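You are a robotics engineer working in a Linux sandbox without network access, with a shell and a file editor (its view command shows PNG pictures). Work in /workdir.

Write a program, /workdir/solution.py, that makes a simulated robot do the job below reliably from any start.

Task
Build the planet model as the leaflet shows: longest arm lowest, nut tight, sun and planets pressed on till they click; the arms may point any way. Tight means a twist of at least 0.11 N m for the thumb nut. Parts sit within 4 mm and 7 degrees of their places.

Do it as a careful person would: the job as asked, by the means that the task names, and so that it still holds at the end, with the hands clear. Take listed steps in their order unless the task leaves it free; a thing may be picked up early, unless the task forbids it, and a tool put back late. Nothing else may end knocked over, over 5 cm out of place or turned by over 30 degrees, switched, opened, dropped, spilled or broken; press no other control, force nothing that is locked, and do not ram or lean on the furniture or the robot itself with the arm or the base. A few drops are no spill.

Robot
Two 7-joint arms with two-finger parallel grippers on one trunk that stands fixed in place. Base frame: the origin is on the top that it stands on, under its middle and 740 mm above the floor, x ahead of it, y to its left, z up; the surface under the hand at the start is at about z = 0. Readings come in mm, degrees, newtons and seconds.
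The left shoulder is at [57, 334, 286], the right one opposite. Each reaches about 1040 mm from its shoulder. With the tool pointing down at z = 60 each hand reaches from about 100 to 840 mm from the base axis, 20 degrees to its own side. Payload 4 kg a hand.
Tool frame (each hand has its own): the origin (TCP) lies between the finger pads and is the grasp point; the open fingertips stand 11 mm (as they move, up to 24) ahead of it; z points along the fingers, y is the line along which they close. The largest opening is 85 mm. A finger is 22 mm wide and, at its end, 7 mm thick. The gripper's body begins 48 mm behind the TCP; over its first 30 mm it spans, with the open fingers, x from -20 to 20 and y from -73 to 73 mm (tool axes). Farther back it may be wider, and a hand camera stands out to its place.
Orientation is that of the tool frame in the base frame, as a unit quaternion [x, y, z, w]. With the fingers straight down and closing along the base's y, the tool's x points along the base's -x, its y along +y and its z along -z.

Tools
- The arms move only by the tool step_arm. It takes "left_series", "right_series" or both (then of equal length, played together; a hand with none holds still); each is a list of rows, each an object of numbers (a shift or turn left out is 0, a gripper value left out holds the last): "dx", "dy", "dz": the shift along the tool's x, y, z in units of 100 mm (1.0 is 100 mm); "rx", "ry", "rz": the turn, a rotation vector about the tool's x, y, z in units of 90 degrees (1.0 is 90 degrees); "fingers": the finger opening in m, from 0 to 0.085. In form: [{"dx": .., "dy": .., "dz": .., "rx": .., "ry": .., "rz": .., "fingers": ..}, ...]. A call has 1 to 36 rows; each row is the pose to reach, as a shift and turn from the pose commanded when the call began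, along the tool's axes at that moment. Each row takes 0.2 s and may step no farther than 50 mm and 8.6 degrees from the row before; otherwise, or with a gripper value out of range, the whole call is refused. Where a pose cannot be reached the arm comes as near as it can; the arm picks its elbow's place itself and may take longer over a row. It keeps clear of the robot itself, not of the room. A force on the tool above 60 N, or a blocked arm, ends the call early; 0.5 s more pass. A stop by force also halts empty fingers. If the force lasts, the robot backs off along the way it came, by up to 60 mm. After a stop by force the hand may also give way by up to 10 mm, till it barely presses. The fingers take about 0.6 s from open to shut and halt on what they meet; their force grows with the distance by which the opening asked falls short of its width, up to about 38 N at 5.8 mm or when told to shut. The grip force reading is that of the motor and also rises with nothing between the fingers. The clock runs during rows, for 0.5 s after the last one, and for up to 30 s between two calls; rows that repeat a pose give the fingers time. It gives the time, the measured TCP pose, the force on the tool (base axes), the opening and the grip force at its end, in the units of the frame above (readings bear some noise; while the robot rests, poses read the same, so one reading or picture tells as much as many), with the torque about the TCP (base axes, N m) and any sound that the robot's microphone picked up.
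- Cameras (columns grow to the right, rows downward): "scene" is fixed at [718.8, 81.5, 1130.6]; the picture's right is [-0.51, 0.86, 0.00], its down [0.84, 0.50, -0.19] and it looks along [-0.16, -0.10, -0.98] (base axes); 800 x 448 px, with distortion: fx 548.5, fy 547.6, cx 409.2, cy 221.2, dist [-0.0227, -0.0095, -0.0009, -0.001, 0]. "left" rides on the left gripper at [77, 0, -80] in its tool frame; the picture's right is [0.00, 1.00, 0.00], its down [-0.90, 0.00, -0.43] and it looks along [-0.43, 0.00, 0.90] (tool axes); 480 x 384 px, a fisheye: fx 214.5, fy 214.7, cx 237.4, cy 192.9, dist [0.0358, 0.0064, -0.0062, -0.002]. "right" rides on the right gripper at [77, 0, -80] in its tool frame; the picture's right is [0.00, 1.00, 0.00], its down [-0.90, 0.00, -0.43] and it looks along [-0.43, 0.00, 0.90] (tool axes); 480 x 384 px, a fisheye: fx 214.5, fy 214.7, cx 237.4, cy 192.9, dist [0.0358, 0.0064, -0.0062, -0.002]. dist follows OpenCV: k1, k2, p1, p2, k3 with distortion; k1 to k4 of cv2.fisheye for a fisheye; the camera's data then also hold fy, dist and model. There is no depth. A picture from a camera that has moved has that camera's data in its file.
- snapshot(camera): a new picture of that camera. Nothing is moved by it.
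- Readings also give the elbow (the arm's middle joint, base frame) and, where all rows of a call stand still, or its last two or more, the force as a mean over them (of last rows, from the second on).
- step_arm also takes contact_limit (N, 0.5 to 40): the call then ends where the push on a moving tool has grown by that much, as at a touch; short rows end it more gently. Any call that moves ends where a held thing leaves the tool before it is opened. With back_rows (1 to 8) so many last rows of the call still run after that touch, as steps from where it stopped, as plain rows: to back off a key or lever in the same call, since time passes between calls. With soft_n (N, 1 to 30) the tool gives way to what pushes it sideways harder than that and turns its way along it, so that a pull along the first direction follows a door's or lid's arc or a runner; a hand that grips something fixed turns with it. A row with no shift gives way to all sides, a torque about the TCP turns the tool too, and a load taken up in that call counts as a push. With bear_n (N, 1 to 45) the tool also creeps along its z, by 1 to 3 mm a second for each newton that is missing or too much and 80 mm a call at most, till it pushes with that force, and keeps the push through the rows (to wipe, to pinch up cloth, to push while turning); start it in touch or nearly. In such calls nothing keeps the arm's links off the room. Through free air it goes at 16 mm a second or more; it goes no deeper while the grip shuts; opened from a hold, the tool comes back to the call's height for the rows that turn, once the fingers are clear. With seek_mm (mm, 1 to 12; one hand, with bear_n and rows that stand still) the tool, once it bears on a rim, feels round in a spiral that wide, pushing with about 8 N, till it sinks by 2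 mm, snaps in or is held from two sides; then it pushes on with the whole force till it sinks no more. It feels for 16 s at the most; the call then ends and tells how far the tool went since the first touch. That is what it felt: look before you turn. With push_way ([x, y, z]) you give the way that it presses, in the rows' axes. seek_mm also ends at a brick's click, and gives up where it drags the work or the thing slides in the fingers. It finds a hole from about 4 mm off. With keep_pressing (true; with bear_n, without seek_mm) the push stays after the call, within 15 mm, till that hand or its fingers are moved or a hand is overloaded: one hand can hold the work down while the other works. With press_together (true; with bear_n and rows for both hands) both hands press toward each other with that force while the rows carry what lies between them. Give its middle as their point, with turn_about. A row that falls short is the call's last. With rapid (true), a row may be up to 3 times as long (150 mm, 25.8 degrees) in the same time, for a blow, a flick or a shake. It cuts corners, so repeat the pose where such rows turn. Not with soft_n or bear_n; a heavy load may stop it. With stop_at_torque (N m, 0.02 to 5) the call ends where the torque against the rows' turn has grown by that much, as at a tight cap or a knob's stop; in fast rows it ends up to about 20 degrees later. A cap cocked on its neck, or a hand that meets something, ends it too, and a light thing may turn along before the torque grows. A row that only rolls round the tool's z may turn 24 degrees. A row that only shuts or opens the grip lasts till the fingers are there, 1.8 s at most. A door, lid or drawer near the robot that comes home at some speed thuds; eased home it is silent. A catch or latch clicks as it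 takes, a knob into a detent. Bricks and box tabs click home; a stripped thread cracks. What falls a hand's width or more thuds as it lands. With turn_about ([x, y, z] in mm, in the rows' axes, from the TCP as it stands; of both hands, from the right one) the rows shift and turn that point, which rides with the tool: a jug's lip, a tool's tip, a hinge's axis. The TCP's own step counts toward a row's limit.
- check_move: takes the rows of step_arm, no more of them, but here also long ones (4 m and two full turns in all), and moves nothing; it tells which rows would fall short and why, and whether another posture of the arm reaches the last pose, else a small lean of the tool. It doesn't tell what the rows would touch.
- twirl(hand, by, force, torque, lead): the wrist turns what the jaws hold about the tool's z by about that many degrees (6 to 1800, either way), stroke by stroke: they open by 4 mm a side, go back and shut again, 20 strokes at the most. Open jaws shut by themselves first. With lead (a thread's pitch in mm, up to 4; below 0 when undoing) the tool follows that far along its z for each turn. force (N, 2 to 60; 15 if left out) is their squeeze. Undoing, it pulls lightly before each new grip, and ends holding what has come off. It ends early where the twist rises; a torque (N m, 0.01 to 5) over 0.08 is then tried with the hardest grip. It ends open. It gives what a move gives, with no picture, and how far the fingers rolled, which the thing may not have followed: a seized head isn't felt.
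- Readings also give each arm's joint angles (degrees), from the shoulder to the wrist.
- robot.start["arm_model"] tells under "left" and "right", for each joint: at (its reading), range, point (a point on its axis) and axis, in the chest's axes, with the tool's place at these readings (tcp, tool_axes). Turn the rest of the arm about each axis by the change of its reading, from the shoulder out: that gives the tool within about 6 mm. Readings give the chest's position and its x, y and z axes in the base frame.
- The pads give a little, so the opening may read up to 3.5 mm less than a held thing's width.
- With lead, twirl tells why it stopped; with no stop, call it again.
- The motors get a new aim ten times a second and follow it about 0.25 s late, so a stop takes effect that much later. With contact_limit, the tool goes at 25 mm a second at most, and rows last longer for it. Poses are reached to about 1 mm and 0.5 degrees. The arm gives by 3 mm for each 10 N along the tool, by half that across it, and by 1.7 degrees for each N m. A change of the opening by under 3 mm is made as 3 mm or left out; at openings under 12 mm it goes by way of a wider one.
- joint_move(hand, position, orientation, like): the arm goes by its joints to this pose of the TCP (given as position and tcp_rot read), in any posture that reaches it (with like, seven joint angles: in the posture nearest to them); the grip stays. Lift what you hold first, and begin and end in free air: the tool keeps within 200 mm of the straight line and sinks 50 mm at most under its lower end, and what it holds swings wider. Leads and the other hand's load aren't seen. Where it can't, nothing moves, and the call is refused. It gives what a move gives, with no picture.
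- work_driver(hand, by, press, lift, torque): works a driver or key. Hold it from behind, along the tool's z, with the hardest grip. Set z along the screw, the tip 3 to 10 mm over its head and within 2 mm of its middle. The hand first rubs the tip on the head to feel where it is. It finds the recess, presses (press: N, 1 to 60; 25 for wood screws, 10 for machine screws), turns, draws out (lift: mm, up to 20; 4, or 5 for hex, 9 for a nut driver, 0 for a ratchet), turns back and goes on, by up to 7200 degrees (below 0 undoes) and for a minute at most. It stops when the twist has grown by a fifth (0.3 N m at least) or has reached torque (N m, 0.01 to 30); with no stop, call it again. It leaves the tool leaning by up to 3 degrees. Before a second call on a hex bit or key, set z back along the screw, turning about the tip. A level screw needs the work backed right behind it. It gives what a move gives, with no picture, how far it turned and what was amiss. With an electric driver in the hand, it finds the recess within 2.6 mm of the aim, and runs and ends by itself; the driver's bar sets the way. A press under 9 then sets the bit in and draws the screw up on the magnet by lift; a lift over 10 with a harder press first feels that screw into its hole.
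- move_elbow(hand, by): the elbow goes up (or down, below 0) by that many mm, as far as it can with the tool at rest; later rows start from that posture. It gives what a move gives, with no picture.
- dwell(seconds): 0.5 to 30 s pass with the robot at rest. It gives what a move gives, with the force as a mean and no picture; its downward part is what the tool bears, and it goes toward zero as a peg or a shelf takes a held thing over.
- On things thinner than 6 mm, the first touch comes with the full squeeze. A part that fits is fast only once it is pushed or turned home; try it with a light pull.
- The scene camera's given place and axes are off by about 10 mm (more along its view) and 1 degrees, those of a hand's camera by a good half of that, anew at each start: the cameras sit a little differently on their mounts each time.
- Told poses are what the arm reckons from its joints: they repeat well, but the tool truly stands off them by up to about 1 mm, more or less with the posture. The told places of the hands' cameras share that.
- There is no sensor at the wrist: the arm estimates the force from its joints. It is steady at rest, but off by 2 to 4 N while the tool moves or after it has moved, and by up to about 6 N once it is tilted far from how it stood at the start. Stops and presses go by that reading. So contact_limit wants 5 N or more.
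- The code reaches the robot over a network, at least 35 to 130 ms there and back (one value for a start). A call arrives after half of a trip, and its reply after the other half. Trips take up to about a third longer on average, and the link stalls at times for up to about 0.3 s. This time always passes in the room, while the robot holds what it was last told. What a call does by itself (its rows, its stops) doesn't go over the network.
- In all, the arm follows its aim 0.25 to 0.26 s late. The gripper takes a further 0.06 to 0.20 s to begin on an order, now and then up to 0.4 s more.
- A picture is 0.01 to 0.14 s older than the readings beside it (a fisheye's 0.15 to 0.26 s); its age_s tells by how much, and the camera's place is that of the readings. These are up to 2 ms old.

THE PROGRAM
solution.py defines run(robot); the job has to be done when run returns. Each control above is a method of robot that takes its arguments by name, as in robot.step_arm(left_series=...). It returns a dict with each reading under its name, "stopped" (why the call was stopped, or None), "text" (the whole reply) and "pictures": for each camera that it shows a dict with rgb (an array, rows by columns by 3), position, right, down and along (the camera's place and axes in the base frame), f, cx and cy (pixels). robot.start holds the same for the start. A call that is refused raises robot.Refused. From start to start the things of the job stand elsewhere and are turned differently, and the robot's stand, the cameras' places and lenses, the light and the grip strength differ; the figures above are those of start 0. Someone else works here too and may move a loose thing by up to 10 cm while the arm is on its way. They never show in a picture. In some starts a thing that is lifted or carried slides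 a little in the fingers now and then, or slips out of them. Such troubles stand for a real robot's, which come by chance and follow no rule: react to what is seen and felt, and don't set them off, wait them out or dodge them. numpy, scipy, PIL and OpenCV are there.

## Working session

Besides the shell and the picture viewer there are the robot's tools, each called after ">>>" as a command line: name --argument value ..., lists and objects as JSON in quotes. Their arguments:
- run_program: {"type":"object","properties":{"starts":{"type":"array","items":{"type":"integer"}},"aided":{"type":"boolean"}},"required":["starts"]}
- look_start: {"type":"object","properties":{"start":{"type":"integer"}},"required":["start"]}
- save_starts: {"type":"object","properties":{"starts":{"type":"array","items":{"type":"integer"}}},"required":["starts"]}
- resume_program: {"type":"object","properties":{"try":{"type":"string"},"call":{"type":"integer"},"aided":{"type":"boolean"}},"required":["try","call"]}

Start 0 reads:
t: 0.0
left_position: [459.4, 290.2, 298.4]
left_tcp_rot: [0.0, 1.0, 0.0, 0.001]
left_ft_force: [0.0, 0.0, 0.0]
left_moment: [0.0, 0.0, 0.0]
left_finger_gap: 85.2
left_finger_force: 0.0
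left_joint angles: [-38.9, 26.1, -66.3, 91.0, 24.3, 78.8, 150.0]
left_elbow: [194.9, 450.0, 666.0]
right_position: [425.2, -175.1, 319.9]
right_tcp_rot: [0.0, 1.0, 0.0, 0.0]
right_ft_force: [0.0, 0.0, 0.0]
right_moment: [0.0, 0.0, 0.0]
right_finger_gap: 85.2
right_finger_force: 0.0
right_joint angles: [-10.5, 17.3, -44.7, 89.0, 12.3, 78.8, 144.6]
right_elbow: [177.1, -358.9, 688.9]
chest position: [0.2, -0.1, 285.6]
chest axes: [[1.0, 0.0, 0.0], [0.0, 1.0, 0.0], [0.0, 0.0, 1.0]]
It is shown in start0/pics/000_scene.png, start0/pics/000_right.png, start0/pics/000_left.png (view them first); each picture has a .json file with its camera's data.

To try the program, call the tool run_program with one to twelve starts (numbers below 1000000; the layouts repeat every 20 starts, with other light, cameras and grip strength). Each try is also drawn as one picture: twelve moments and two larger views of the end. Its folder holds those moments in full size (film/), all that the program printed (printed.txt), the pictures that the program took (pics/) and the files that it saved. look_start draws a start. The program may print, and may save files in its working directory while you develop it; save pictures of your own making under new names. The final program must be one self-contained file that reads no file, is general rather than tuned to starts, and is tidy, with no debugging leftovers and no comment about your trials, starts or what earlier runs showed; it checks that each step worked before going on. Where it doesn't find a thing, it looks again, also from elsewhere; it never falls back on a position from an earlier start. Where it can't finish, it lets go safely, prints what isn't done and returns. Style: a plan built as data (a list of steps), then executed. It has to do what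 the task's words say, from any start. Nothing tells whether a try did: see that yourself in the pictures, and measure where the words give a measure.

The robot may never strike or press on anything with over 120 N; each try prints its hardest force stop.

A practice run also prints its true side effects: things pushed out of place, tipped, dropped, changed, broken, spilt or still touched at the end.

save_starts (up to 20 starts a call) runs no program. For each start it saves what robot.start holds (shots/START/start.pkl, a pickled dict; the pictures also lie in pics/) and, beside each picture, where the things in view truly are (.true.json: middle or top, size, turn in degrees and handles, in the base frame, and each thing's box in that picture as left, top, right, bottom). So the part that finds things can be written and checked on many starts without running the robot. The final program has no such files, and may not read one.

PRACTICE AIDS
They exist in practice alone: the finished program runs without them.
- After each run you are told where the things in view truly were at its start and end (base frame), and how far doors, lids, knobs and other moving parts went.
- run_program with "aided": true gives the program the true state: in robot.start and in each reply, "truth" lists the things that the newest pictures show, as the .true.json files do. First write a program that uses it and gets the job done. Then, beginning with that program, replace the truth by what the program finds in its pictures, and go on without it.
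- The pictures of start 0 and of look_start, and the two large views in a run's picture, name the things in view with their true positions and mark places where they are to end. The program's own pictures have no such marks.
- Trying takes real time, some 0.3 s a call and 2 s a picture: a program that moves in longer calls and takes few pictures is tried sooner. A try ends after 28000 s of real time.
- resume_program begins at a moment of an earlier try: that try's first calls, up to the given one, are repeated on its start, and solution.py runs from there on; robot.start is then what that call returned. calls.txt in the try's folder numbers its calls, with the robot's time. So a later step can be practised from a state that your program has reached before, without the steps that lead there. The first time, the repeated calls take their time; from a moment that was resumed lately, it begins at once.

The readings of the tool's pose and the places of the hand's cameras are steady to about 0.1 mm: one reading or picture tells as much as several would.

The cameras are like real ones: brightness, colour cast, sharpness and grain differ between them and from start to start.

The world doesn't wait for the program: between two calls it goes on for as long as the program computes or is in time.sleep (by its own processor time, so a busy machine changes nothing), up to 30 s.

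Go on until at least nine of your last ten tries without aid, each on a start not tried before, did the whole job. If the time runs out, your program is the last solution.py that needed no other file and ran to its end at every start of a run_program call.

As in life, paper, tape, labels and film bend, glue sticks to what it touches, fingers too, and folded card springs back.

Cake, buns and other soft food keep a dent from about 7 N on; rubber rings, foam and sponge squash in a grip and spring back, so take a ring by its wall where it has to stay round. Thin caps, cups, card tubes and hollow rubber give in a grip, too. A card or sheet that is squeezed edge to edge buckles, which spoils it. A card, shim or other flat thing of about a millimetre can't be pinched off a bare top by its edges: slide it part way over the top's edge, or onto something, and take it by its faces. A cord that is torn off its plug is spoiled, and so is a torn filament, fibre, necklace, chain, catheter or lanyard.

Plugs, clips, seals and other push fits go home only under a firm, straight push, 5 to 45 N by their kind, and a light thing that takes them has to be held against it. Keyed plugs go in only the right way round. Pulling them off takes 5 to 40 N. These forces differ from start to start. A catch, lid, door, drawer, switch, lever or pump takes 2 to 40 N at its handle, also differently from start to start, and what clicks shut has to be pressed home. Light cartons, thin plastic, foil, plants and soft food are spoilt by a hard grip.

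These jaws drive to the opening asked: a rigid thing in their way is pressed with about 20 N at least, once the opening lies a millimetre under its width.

```bash
cd /workdir; ls -laR . | head -50; cat start0/pics/*.json; nproc; free -g; python3 -V
```

```text
.:
total 16
drwxr-xr-x  4 agent agent 4096 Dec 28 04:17 .
drwxr-xr-x 22 root  root  4096 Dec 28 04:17 ..
drwxr-xr-x  2 agent agent 4096 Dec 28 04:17 pics
drwxr-xr-x  3 agent agent 4096 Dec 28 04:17 start0

./pics:
total 8
drwxr-xr-x 2 agent agent 4096 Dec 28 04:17 .
drwxr-xr-x 4 agent agent 4096 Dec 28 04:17 ..

./start0:
total 12
drwxr-xr-x 3 agent agent 4096 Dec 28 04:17 .
drwxr-xr-x 4 agent agent 4096 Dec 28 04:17 ..
drwxr-xr-x 2 agent agent 4096 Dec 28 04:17 pics

./start0/pics:
total 1076
drwxr-xr-x 2 agent agent   4096 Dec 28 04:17 .
drwxr-xr-x 3 agent agent   4096 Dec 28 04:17 ..
-rw-r--r-- 1 agent agent    268 Jan  1  1970 000_left.json
-rw-r--r-- 1 agent agent 259432 Jan  1  1970 000_left.png
-rw-r--r-- 1 agent agent    269 Jan  1  1970 000_right.json
-rw-r--r-- 1 agent agent 269017 Jan  1  1970 000_right.png
-rw-r--r-- 1 agent agent    274 Jan  1  1970 000_scene.json
-rw-r--r-- 1 agent agent 547113 Jan  1  1970 000_scene.png
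{"position": [382.7, 289.7, 377.6], "right": [0.0004, 1.0, 0.0006], "down": [0.9025, -0.0006, 0.4307], "along": [0.4307, 0.0004, -0.9025], "f": 214.5, "cx": 237.4, "cy": 192.9, "fy": 214.7, "dist": [0.0358, 0.0064, -0.0062, -0.002], "model": "fisheye", "age_s": 0.213}{"position": [348.6, -174.8, 400.2], "right": [0.0007, 1.0, 0.0012], "down": [0.9029, -0.0012, 0.4299], "along": [0.4299, 0.0009, -0.9029], "f": 214.5, "cx": 237.4, "cy": 192.9, "fy": 214.7, "dist": [0.0358, 0.0064, -0.0062, -0.002], "model": "fisheye", "age_s": 0.166}{"position": [718.8, 81.5, 1130.6], "right": [-0.5136, 0.8581, 0.0], "down": [0.8421, 0.504, -0.1918], "along": [-0.1646, -0.0985, -0.9814], "f": 548.5, "cx": 409.2, "cy": 221.2, "fy": 547.6, "dist": [-0.0227, -0.0095, -0.0009, -0.001, 0], "model": "radial", "age_s": 0.038}2
               total        used        free      shared  buff/cache   available
Mem:               3           0           3           0           0           3
Swap:              0           0           0
Python 3.13.15
```

View /workdir/start0/pics/000_scene.png

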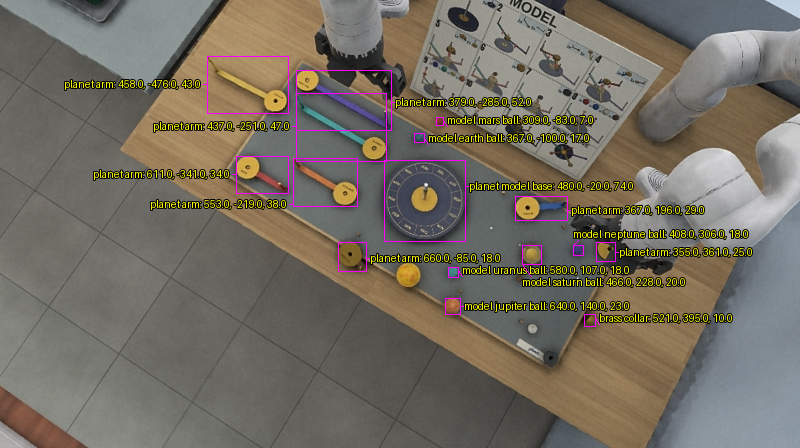

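View /workdir/start0/pics/000_right.png

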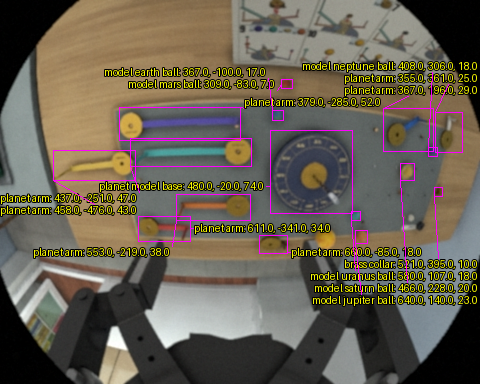

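View /workdir/start0/pics/000_left.png

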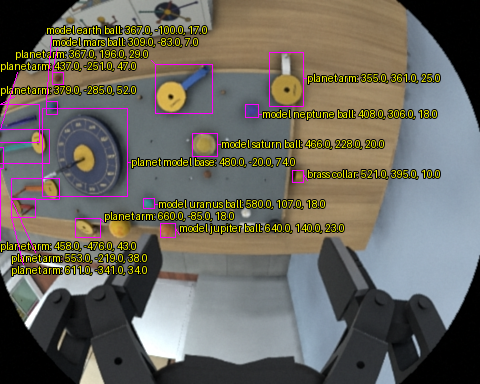

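>>> save_starts --starts '[0,1,2,3,4,5,6,7,8,9,10,11,12,13,14,15,16,17,18,19]'

```text
shots/0: start.pkl, pics/000_scene.true.json, pics/000_right.true.json, pics/000_left.true.json
shots/1: start.pkl, pics/000_scene.true.json, pics/000_right.true.json, pics/000_left.true.json
shots/2: start.pkl, pics/000_scene.true.json, pics/000_right.true.json, pics/000_left.true.json
shots/3: start.pkl, pics/000_scene.true.json, pics/000_right.true.json, pics/000_left.true.json
shots/4: start.pkl, pics/000_scene.true.json, pics/000_right.true.json, pics/000_left.true.json
shots/5: start.pkl, pics/000_scene.true.json, pics/000_right.true.json, pics/000_left.true.json
shots/6: start.pkl, pics/000_scene.true.json, pics/000_right.true.json, pics/000_left.true.json
shots/7: start.pkl, pics/000_scene.true.json, pics/000_right.true.json, pics/000_left.true.json
shots/8: start.pkl, pics/000_scene.true.json, pics/000_right.true.json, pics/000_left.true.json
shots/9: start.pkl, pics/000_scene.true.json, pics/000_right.true.json, pics/000_left.true.json
shots/10: start.pkl, pics/000_scene.true.json, pics/000_right.true.json, pics/000_left.true.json
shots/11: start.pkl, pics/000_scene.true.json, pics/000_right.true.json, pics/000_left.true.json
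shots/12: start.pkl, pics/000_scene.true.json, pics/000_right.true.json, pics/000_left.true.json
shots/13: start.pkl, pics/000_scene.true.json, pics/000_right.true.json, pics/000_left.true.json
shots/14: start.pkl, pics/000_scene.true.json, pics/000_right.true.json, pics/000_left.true.json
shots/15: start.pkl, pics/000_scene.true.json, pics/000_right.true.json, pics/000_left.true.json
shots/16: start.pkl, pics/000_scene.true.json, pics/000_right.true.json, pics/000_left.true.json
shots/17: start.pkl, pics/000_scene.true.json, pics/000_right.true.json, pics/000_left.true.json
shots/18: start.pkl, pics/000_scene.true.json, pics/000_right.true.json, pics/000_left.true.json
shots/19: start.pkl, pics/000_scene.true.json, pics/000_right.true.json, pics/000_left.true.json
```

```bash
cd /workdir; ls shots/0/pics; python3 -c "
import json,pickle
for c in ['scene']:
    d=json.load(open(f'shots/0/pics/000_{c}.true.json'))
    print(type(d))
    for t in (d if isinstance(d,list) else d.items()): print(t)
s=pickle.load(open('shots/0/start.pkl','rb'))
for k,v in s.items():
    if k!='pictures': print(k,v)
for k,v in s['pictures'].items(): print(k,{a:(b if a!='rgb' else b.shape) for a,b in v.items()})
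"; pip list 2>/dev/null
```

```text
000_left.json
000_left.png
000_left.true.json
000_right.json
000_right.png
000_right.true.json
000_scene.json
000_scene.png
000_scene.true.json
<class 'dict'>
('time_s', 0.0)
('things', [{'name': 'planet model base', 'centre': [480.0, -20.0, 74.0], 'size': [170.0, 170.0, 132.0], 'yaw': 90.0, 'tilt': 0, 'foot_top_z': [8.0, 140.0], 'box': [384, 160, 465, 241]}, {'name': 'planet arm', 'centre': [379.0, -285.0, 52.0], 'size': [236.0, 50.0, 88.0], 'yaw': 90.0, 'tilt': 0, 'foot_top_z': [8.0, 96.0], 'box': [296, 70, 391, 130]}, {'name': 'planet arm', 'centre': [437.0, -251.0, 47.0], 'size': [212.0, 50.0, 79.0], 'yaw': -90.0, 'tilt': 0, 'foot_top_z': [8.0, 87.0], 'box': [296, 93, 386, 161]}, {'name': 'planet arm', 'centre': [458.0, -476.0, 43.0], 'size': [181.0, 50.0, 70.0], 'yaw': -88.0, 'tilt': 0, 'foot_top_z': [8.0, 78.0], 'box': [207, 56, 288, 113]}, {'name': 'planet arm', 'centre': [553.0, -219.0, 38.0], 'size': [147.0, 50.0, 61.0], 'yaw': -90.0, 'tilt': 0, 'foot_top_z': [8.0, 69.0], 'box': [293, 158, 357, 206]}, {'name': 'planet arm', 'centre': [611.0, -341.0, 34.0], 'size': [123.0, 50.0, 52.0], 'yaw': 90.0, 'tilt': 0, 'foot_top_z': [8.0, 60.0], 'box': [236, 156, 288, 193]}, {'name': 'planet arm', 'centre': [367.0, 196.0, 29.0], 'size': [104.0, 50.0, 42.0], 'yaw': 126.0, 'tilt': 0, 'foot_top_z': [8.0, 50.0], 'box': [515, 196, 567, 220]}, {'name': 'planet arm', 'centre': [355.0, 361.0, 25.0], 'size': [85.0, 50.0, 33.0], 'yaw': -177.0, 'tilt': 0, 'foot_top_z': [8.0, 41.0], 'box': [596, 242, 615, 261]}, {'name': 'planet arm', 'centre': [660.0, -85.0, 18.0], 'size': [67.0, 50.0, 24.0], 'yaw': 75.0, 'tilt': 16, 'foot_top_z': [-3.0, 38.0], 'box': [338, 242, 366, 271]}, {'name': 'brass collar', 'centre': [521.0, 395.0, 10.0], 'size': [22.0, 22.0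, 12.0], 'yaw': -6.0, 'tilt': 90, 'foot_top_z': [-4.0, 25.0], 'box': [584, 314, 595, 326]}, {'name': 'model neptune ball', 'centre': [408.0, 306.0, 18.0], 'size': [21.0, 21.0, 20.0], 'yaw': 17.0, 'tilt': 0, 'foot_top_z': [8.0, 28.0], 'box': [573, 245, 583, 255]}, {'name': 'model uranus ball', 'centre': [580.0, 107.0, 18.0], 'size': [21.0, 21.0, 20.0], 'yaw': -58.0, 'tilt': 0, 'foot_top_z': [8.0, 28.0], 'box': [448, 267, 458, 277]}, {'name': 'model saturn ball', 'centre': [466.0, 228.0, 20.0], 'size': [40.0, 40.0, 24.0], 'yaw': 94.0, 'tilt': 0, 'foot_top_z': [8.0, 32.0], 'box': [522, 245, 541, 264]}, {'name': 'model jupiter ball', 'centre': [640.0, 140.0, 23.0], 'size': [31.0, 31.0, 30.0], 'yaw': -119.0, 'tilt': 0, 'foot_top_z': [8.0, 38.0], 'box': [445, 298, 460, 314]}, {'name': 'model mars ball', 'centre': [309.0, -83.0, 7.0], 'size': [16.0, 16.0, 15.0], 'yaw': 132.0, 'tilt': 0, 'foot_top_z': [0.0, 15.0], 'box': [436, 117, 443, 125]}, {'name': 'model earth ball', 'centre': [367.0, -100.0, 17.0], 'size': [19.0, 19.0, 18.0], 'yaw': 157.0, 'tilt': 0, 'foot_top_z': [8.0, 26.0], 'box': [414, 133, 424, 142]}])
stopped None
text t: 0.0
left_position: [459.4, 290.2, 298.4]
left_tcp_rot: [0.0, 1.0, 0.0, 0.001]
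left_ft_force: [0.0, 0.0, 0.0]
left_moment: [0.0, 0.0, 0.0]
left_finger_gap: 85.2
left_finger_force: 0.0
left_joint angles: [-38.9, 26.1, -66.3, 91.0, 24.3, 78.8, 150.0]
left_elbow: [194.9, 450.0, 666.0]
right_position: [425.2, -175.1, 319.9]
right_tcp_rot: [0.0, 1.0, 0.0, 0.0]
right_ft_force: [0.0, 0.0, 0.0]
right_moment: [0.0, 0.0, 0.0]
right_finger_gap: 85.2
right_finger_force: 0.0
right_joint angles: [-10.5, 17.3, -44.7, 89.0, 12.3, 78.8, 144.6]
right_elbow: [177.1, -358.9, 688.9]
chest position: [0.2, -0.1, 285.6]
chest axes: [[1.0, 0.0, 0.0], [0.0, 1.0, 0.0], [0.0, 0.0, 1.0]]
t 0.0
left_position [459.4, 290.2, 298.4]
left_tcp_rot [0.0, 1.0, 0.0, 0.001]
left_ft_force [0.0, 0.0, 0.0]
left_moment [0.0, 0.0, 0.0]
left_finger_gap 85.2
left_finger_force 0.0
left_joint angles [-38.9, 26.1, -66.3, 91.0, 24.3, 78.8, 150.0]
left_elbow [194.9, 450.0, 666.0]
right_position [425.2, -175.1, 319.9]
right_tcp_rot [0.0, 1.0, 0.0, 0.0]
right_ft_force [0.0, 0.0, 0.0]
right_moment [0.0, 0.0, 0.0]
right_finger_gap 85.2
right_finger_force 0.0
right_joint angles [-10.5, 17.3, -44.7, 89.0, 12.3, 78.8, 144.6]
right_elbow [177.1, -358.9, 688.9]
chest position [0.2, -0.1, 285.6]
chest axes [[1.0, 0.0, 0.0], [0.0, 1.0, 0.0], [0.0, 0.0, 1.0]]
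arm_model {'left': {'at': [-38.87, 26.14, -66.25, 91.0, 24.27, 78.77, 150.0], 'range': [[-175.0, 175.0], [-126.0, 126.0], [-175.0, 175.0], [2.0, 145.0], [-175.0, 175.0], [-117.0, 117.0], [-175.0, 175.0]], 'point': [[60.0, 330.0, -128.3], [56.6, 334.2, 0.0], [124.8, 397.3, 188.9], [194.5, 450.2, 380.3], [369.1, 342.7, 342.6], [459.1, 290.5, 322.2], [459.2, 290.3, 154.7]], 'axis': [[0.0, 0.0, -1.0], [-0.6275, 0.7786, 0.0], [0.3431, 0.2765, 0.8977], [0.387, 0.8292, -0.4033], [0.8497, -0.4906, -0.1932], [0.5, 0.866, 0.0], [0.0014, -0.0008, -1.0]], 'slides': [False, False, False, False, False, False, False], 'tcp': [459.4, 290.1, 12.7], 'tool_axes': [[-1.0, -0.0001, -0.0014], [-0.0001, 1.0, -0.0008], [0.0014, -0.0008, -1.0]]}, 'right': {'at': [-10.47, 17.27, -44.73, 88.97, 12.31, 78.82, 144.62], 'range': [[-175.0, 175.0], [-126.0, 126.0], [-175.0, 175.0], [2.0, 145.0], [-175.0, 175.0], [-117.0, 117.0], [-175.0, 175.0]], 'point': [[60.0, -330.0, -128.3], [59.0, -335.3, 0.0], [119.3, -352.9, 200.9], [177.3, -359.0, 403.2], [340.7, -235.5, 364.1], [425.3, -175.2, 343.6], [425.3, -175.1, 176.2]], 'axis': [[0.0, 0.0, 1.0], [0.1817, 0.9833, 0.0], [-0.2919, 0.0539, -0.9549], [-0.5317, 0.8208, 0.2089], [-0.8002, -0.5676, 0.1937], [-0.5786, 0.8156, -0.0003], [-0.0004, 0.0001, 1.0]], 'slides': [False, False, False, False, False, False, False], 'tcp': [425.4, -175.1, 34.1], 'tool_axes': [[-1.0, 0.0004, -0.0004], [0.0004, 1.0, -0.0001], [0.0004, -0.0001, -1.0]]}}
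scene {'position': array([ 718.8,   81.5, 1130.6]), 'right': array([-0.5136,  0.8581,  0.    ]), 'down': array([ 0.8421,  0.504 , -0.1918]), 'along': array([-0.1646, -0.0985, -0.9814]), 'f': 548.5, 'cx': 409.2, 'cy': 221.2, 'fy': 547.6, 'dist': array([-0.0227, -0.0095, -0.0009, -0.001 ,  0.    ]), 'model': 'radial', 'age_s': 0.038, 'rgb': (448, 800, 3)}
right {'position': array([ 348.6, -174.8,  400.2]), 'right': array([7.0e-04, 1.0e+00, 1.2e-03]), 'down': array([ 0.9029, -0.0012,  0.4299]), 'along': array([ 4.299e-01,  9.000e-04, -9.029e-01]), 'f': 214.5, 'cx': 237.4, 'cy': 192.9, 'fy': 214.7, 'dist': array([ 0.0358,  0.0064, -0.0062, -0.002 ]), 'model': 'fisheye', 'age_s': 0.166, 'rgb': (384, 480, 3)}
left {'position': array([382.7, 289.7, 377.6]), 'right': array([4.e-04, 1.e+00, 6.e-04]), 'down': array([ 9.025e-01, -6.000e-04,  4.307e-01]), 'along': array([ 4.307e-01,  4.000e-04, -9.025e-01]), 'f': 214.5, 'cx': 237.4, 'cy': 192.9, 'fy': 214.7, 'dist': array([ 0.0358,  0.0064, -0.0062, -0.002 ]), 'model': 'fisheye', 'age_s': 0.213, 'rgb': (384, 480, 3)}
```

```bash
cd /workdir; python3 -c "
import json
for s in range(20):
    seen={}
    for c in ['scene','left','right']:
        d=json.load(open(f'shots/{s}/pics/000_{c}.true.json'))
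        if s==0: print(c,[k for k in d])
        for t in d['things']:
            seen[(t['name'],tuple(t['centre']))]=t
    if s<5:
      print('---',s)
      for k,t in sorted(seen.items(), key=lambda kv:(kv[0][0],-kv[1]['size'][0])): print(t['name'],t['centre'],t['size'],t['yaw'],t['tilt'],t['foot_top_z'],{a:b for a,b in t.items() if a not in('name','centre','size','yaw','tilt','foot_top_z','box')})
    else: print(s,len(seen),sorted(set(k[0] for k in seen)))
"
python3 -c "
import cv2,numpy as np
for g in range(2):
    ims=[cv2.imread(f'shots/{s}/pics/000_scene.png') for s in range(g*6,g*6+6)]
    cv2.imwrite(f'/tmp/m{g}.png',np.vstack([np.hstack(ims[i*2:i*2+2]) for i in range(3)]))
"; python3 -c "import cv2,scipy,numpy;print(cv2.__version__,scipy.__version__,numpy.__version__)"; python3 -c "import torch"; python3 -c "import sklearn"; python3 -c "import matplotlib"; which gcc g++ cc
```

```text
scene ['time_s', 'things']
left ['time_s', 'things']
right ['time_s', 'things']
--- 0
brass collar [521.0, 395.0, 10.0] [22.0, 22.0, 12.0] -6.0 90 [-4.0, 25.0] {}
model earth ball [367.0, -100.0, 17.0] [19.0, 19.0, 18.0] 157.0 0 [8.0, 26.0] {}
model jupiter ball [640.0, 140.0, 23.0] [31.0, 31.0, 30.0] -119.0 0 [8.0, 38.0] {}
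model mars ball [309.0, -83.0, 7.0] [16.0, 16.0, 15.0] 132.0 0 [0.0, 15.0] {}
model neptune ball [408.0, 306.0, 18.0] [21.0, 21.0, 20.0] 17.0 0 [8.0, 28.0] {}
model saturn ball [466.0, 228.0, 20.0] [40.0, 40.0, 24.0] 94.0 0 [8.0, 32.0] {}
model uranus ball [580.0, 107.0, 18.0] [21.0, 21.0, 20.0] -58.0 0 [8.0, 28.0] {}
planet arm [379.0, -285.0, 52.0] [236.0, 50.0, 88.0] 90.0 0 [8.0, 96.0] {}
planet arm [437.0, -251.0, 47.0] [212.0, 50.0, 79.0] -90.0 0 [8.0, 87.0] {}
planet arm [458.0, -476.0, 43.0] [181.0, 50.0, 70.0] -88.0 0 [8.0, 78.0] {}
planet arm [553.0, -219.0, 38.0] [147.0, 50.0, 61.0] -90.0 0 [8.0, 69.0] {}
planet arm [611.0, -341.0, 34.0] [123.0, 50.0, 52.0] 90.0 0 [8.0, 60.0] {}
planet arm [367.0, 196.0, 29.0] [104.0, 50.0, 42.0] 126.0 0 [8.0, 50.0] {}
planet arm [355.0, 361.0, 25.0] [85.0, 50.0, 33.0] -177.0 0 [8.0, 41.0] {}
planet arm [660.0, -85.0, 18.0] [67.0, 50.0, 24.0] 75.0 16 [-3.0, 38.0] {}
planet model base [480.0, -20.0, 74.0] [170.0, 170.0, 132.0] 90.0 0 [8.0, 140.0] {}
--- 1
brass collar [703.0, 242.0, 14.0] [22.0, 22.0, 12.0] 114.0 0 [8.0, 20.0] {}
model earth ball [666.0, 335.0, 17.0] [19.0, 19.0, 18.0] 54.0 0 [8.0, 26.0] {}
model jupiter ball [771.0, 170.0, 23.0] [31.0, 31.0, 30.0] 20.0 0 [8.0, 38.0] {}
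model mars ball [367.0, 95.0, 15.0] [16.0, 16.0, 15.0] 172.0 0 [8.0, 23.0] {}
model neptune ball [510.0, 117.0, 18.0] [21.0, 21.0, 20.0] -44.0 0 [8.0, 28.0] {}
model saturn ball [616.0, 265.0, 20.0] [40.0, 40.0, 24.0] 114.0 0 [8.0, 32.0] {}
model uranus ball [635.0, -61.0, 18.0] [21.0, 21.0, 20.0] 19.0 0 [8.0, 28.0] {}
planet arm [208.0, -116.0, 52.0] [236.0, 50.0, 88.0] 45.0 0 [8.0, 96.0] {}
planet arm [273.0, -133.0, 47.0] [212.0, 50.0, 79.0] -135.0 0 [8.0, 87.0] {}
planet arm [270.0, -217.0, 43.0] [181.0, 50.0, 70.0] 45.0 0 [8.0, 78.0] {}
planet arm [378.0, -192.0, 38.0] [147.0, 50.0, 61.0] -135.0 0 [8.0, 69.0] {}
planet arm [171.0, -378.0, 26.0] [123.0, 50.0, 52.0] -133.0 0 [0.0, 52.0] {}
planet arm [510.0, 186.0, 29.0] [104.0, 50.0, 42.0] 45.0 0 [8.0, 50.0] {}
planet arm [462.0, 361.0, 17.0] [85.0, 50.0, 33.0] 16.0 0 [0.0, 33.0] {}
planet arm [510.0, -145.0, 20.0] [67.0, 50.0, 24.0] 45.0 0 [8.0, 32.0] {}
planet model base [447.0, -1.0, 74.0] [170.0, 170.0, 132.0] -40.0 0 [8.0, 140.0] {}
--- 2
brass collar [662.0, 181.0, 10.0] [22.0, 22.0, 12.0] -83.0 23 [-1.0, 20.0] {}
model earth ball [352.0, -40.0, 17.0] [19.0, 19.0, 18.0] -93.0 0 [8.0, 26.0] {}
model jupiter ball [600.0, 372.0, 23.0] [31.0, 31.0, 30.0] 177.0 0 [8.0, 38.0] {}
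model mars ball [413.0, 293.0, 15.0] [16.0, 16.0, 15.0] -24.0 0 [8.0, 23.0] {}
model neptune ball [422.0, 231.0, 18.0] [21.0, 21.0, 20.0] -93.0 0 [8.0, 28.0] {}
model saturn ball [362.0, 280.0, 20.0] [40.0, 40.0, 24.0] -114.0 0 [8.0, 32.0] {}
model uranus ball [471.0, 406.0, 9.0] [21.0, 21.0, 20.0] 43.0 153 [-5.0, 24.0] {}
planet arm [379.0, -285.0, 52.0] [236.0, 50.0, 88.0] 90.0 0 [8.0, 96.0] {}
planet arm [437.0, -251.0, 47.0] [212.0, 50.0, 79.0] -90.0 0 [8.0, 87.0] {}
planet arm [345.0, -485.0, 35.0] [181.0, 50.0, 70.0] -164.0 0 [0.0, 70.0] {}
planet arm [620.0, -188.0, 38.0] [147.0, 50.0, 61.0] 5.0 0 [8.0, 69.0] {}
planet arm [625.0, -443.0, 30.0] [123.0, 50.0, 52.0] 55.0 4 [-1.0, 61.0] {}
planet arm [379.0, 142.0, 29.0] [104.0, 50.0, 42.0] 90.0 0 [8.0, 50.0] {}
planet arm [340.0, 371.0, 25.0] [85.0, 50.0, 33.0] -172.0 0 [8.0, 41.0] {}
planet arm [638.0, 19.0, 20.0] [67.0, 50.0, 24.0] 0.0 0 [8.0, 32.0] {}
planet model base [480.0, -20.0, 74.0] [170.0, 170.0, 132.0] 90.0 0 [8.0, 140.0] {}
--- 3
brass collar [481.0, 96.0, 14.0] [22.0, 22.0, 12.0] -86.0 0 [8.0, 20.0] {}
model earth ball [414.0, 361.0, 17.0] [19.0, 19.0, 18.0] -69.0 0 [8.0, 26.0] {}
model jupiter ball [616.0, -80.0, 23.0] [31.0, 31.0, 30.0] -115.0 0 [8.0, 38.0] {}
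model mars ball [355.0, 268.0, 15.0] [16.0, 16.0, 15.0] -55.0 0 [8.0, 23.0] {}
model neptune ball [366.0, 367.0, 18.0] [21.0, 21.0, 20.0] -73.0 0 [8.0, 28.0] {}
model saturn ball [444.0, 180.0, 20.0] [40.0, 40.0, 24.0] -138.0 0 [8.0, 32.0] {}
model uranus ball [631.0, 2.0, 18.0] [21.0, 21.0, 20.0] 93.0 0 [8.0, 28.0] {}
planet arm [379.0, -285.0, 52.0] [236.0, 50.0, 88.0] 90.0 0 [8.0, 96.0] {}
planet arm [437.0, -251.0, 47.0] [212.0, 50.0, 79.0] -90.0 0 [8.0, 87.0] {}
planet arm [480.0, -503.0, 38.0] [181.0, 50.0, 70.0] -70.0 3 [-2.0, 78.0] {}
planet arm [553.0, -219.0, 38.0] [147.0, 50.0, 61.0] -90.0 0 [8.0, 69.0] {}
planet arm [596.0, -392.0, 34.0] [123.0, 50.0, 52.0] -70.0 0 [8.0, 60.0] {}
planet arm [379.0, 142.0, 29.0] [104.0, 50.0, 42.0] 90.0 0 [8.0, 50.0] {}
planet arm [251.0, 264.0, 17.0] [85.0, 50.0, 33.0] -127.0 0 [0.0, 33.0] {}
planet arm [634.0, -203.0, 20.0] [67.0, 50.0, 24.0] -153.0 0 [8.0, 32.0] {}
planet model base [469.0, -29.0, 74.0] [170.0, 170.0, 132.0] -173.0 0 [8.0, 140.0] {}
--- 4
brass collar [564.0, 356.0, 14.0] [22.0, 22.0, 12.0] 130.0 0 [8.0, 20.0] {}
model earth ball [280.0, 220.0, 9.0] [19.0, 19.0, 18.0] -136.0 0 [0.0, 18.0] {}
model jupiter ball [649.0, 82.0, 23.0] [31.0, 31.0, 30.0] -54.0 0 [8.0, 38.0] {}
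model mars ball [457.0, 409.0, 15.0] [16.0, 16.0, 15.0] -77.0 0 [8.0, 23.0] {}
model neptune ball [375.0, 338.0, 18.0] [21.0, 21.0, 20.0] 114.0 0 [8.0, 28.0] {}
model saturn ball [416.0, 232.0, 20.0] [40.0, 40.0, 24.0] 75.0 0 [8.0, 32.0] {}
model uranus ball [586.0, 413.0, 18.0] [21.0, 21.0, 20.0] -57.0 0 [8.0, 28.0] {}
planet arm [379.0, -185.0, 52.0] [236.0, 50.0, 88.0] 90.0 0 [8.0, 96.0] {}
planet arm [437.0, -151.0, 47.0] [212.0, 50.0, 79.0] -90.0 0 [8.0, 87.0] {}
planet arm [563.0, -386.0, 35.0] [181.0, 50.0, 70.0] -21.0 0 [0.0, 70.0] {}
planet arm [553.0, -119.0, 38.0] [147.0, 50.0, 61.0] -90.0 0 [8.0, 69.0] {}
planet arm [611.0, -242.0, 34.0] [123.0, 50.0, 52.0] 90.0 0 [8.0, 60.0] {}
planet arm [212.0, 339.0, 21.0] [104.0, 50.0, 42.0] 130.0 0 [0.0, 42.0] {}
planet arm [371.0, 471.0, 25.0] [85.0, 50.0, 33.0] 95.0 0 [8.0, 41.0] {}
planet arm [654.0, -67.0, 19.0] [67.0, 50.0, 24.0] -114.0 17 [-3.0, 42.0] {}
planet model base [480.0, 80.0, 74.0] [170.0, 170.0, 132.0] 90.0 0 [8.0, 140.0] {}
5 16 ['brass collar', 'model earth ball', 'model jupiter ball', 'model mars ball', 'model neptune ball', 'model saturn ball', 'model uranus ball', 'planet arm', 'planet model base']
6 16 ['brass collar', 'model earth ball', 'model jupiter ball', 'model mars ball', 'model neptune ball', 'model saturn ball', 'model uranus ball', 'planet arm', 'planet model base']
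7 16 ['brass collar', 'model earth ball', 'model jupiter ball', 'model mars ball', 'model neptune ball', 'model saturn ball', 'model uranus ball', 'planet arm', 'planet model base']
8 16 ['brass collar', 'model earth ball', 'model jupiter ball', 'model mars ball', 'model neptune ball', 'model saturn ball', 'model uranus ball', 'planet arm', 'planet model base']
9 16 ['brass collar', 'model earth ball', 'model jupiter ball', 'model mars ball', 'model neptune ball', 'model saturn ball', 'model uranus ball', 'planet arm', 'planet model base']
10 16 ['brass collar', 'model earth ball', 'model jupiter ball', 'model mars ball', 'model neptune ball', 'model saturn ball', 'model uranus ball', 'planet arm', 'planet model base']
11 16 ['brass collar', 'model earth ball', 'model jupiter ball', 'model mars ball', 'model neptune ball', 'model saturn ball', 'model uranus ball', 'planet arm', 'planet model base']
12 16 ['brass collar', 'model earth ball', 'model jupiter ball', 'model mars ball', 'model neptune ball', 'model saturn ball', 'model uranus ball', 'planet arm', 'planet model base']
13 16 ['brass collar', 'model earth ball', 'model jupiter ball', 'model mars ball', 'model neptune ball', 'model saturn ball', 'model uranus ball', 'planet arm', 'planet model base']
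14 16 ['brass collar', 'model earth ball', 'model jupiter ball', 'model mars ball', 'model neptune ball', 'model saturn ball', 'model uranus ball', 'planet arm', 'planet model base']
15 16 ['brass collar', 'model earth ball', 'model jupiter ball', 'model mars ball', 'model neptune ball', 'model saturn ball', 'model uranus ball', 'planet arm', 'planet model base']
16 16 ['brass collar', 'model earth ball', 'model jupiter ball', 'model mars ball', 'model neptune ball', 'model saturn ball', 'model uranus ball', 'planet arm', 'planet model base']
17 16 ['brass collar', 'model earth ball', 'model jupiter ball', 'model mars ball', 'model neptune ball', 'model saturn ball', 'model uranus ball', 'planet arm', 'planet model base']
18 16 ['brass collar', 'model earth ball', 'model jupiter ball', 'model mars ball', 'model neptune ball', 'model saturn ball', 'model uranus ball', 'planet arm', 'planet model base']
19 16 ['brass collar', 'model earth ball', 'model jupiter ball', 'model mars ball', 'model neptune ball', 'model saturn ball', 'model uranus ball', 'planet arm', 'planet model base']
4.12.0 1.16.1 2.3.5Traceback (most recent call last):
  File "<string>", line 1, in <module>
    import torch
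ModuleNotFoundError: No module named 'torch'
Traceback (most recent call last):
  File "<string>", line 1, in <module>
    import sklearn
ModuleNotFoundError: No module named 'sklearn'
Traceback (most recent call last):
  File "<string>", line 1, in <module>
    import matplotlib
ModuleNotFoundError: No module named 'matplotlib'
which: no gcc in (/usr/local/sbin:/usr/local/bin:/usr/sbin:/usr/bin:/sbin:/bin)
which: no g++ in (/usr/local/sbin:/usr/local/bin:/usr/sbin:/usr/bin:/sbin:/bin)
which: no cc in (/usr/local/sbin:/usr/local/bin:/usr/sbin:/usr/bin:/sbin:/bin)
```

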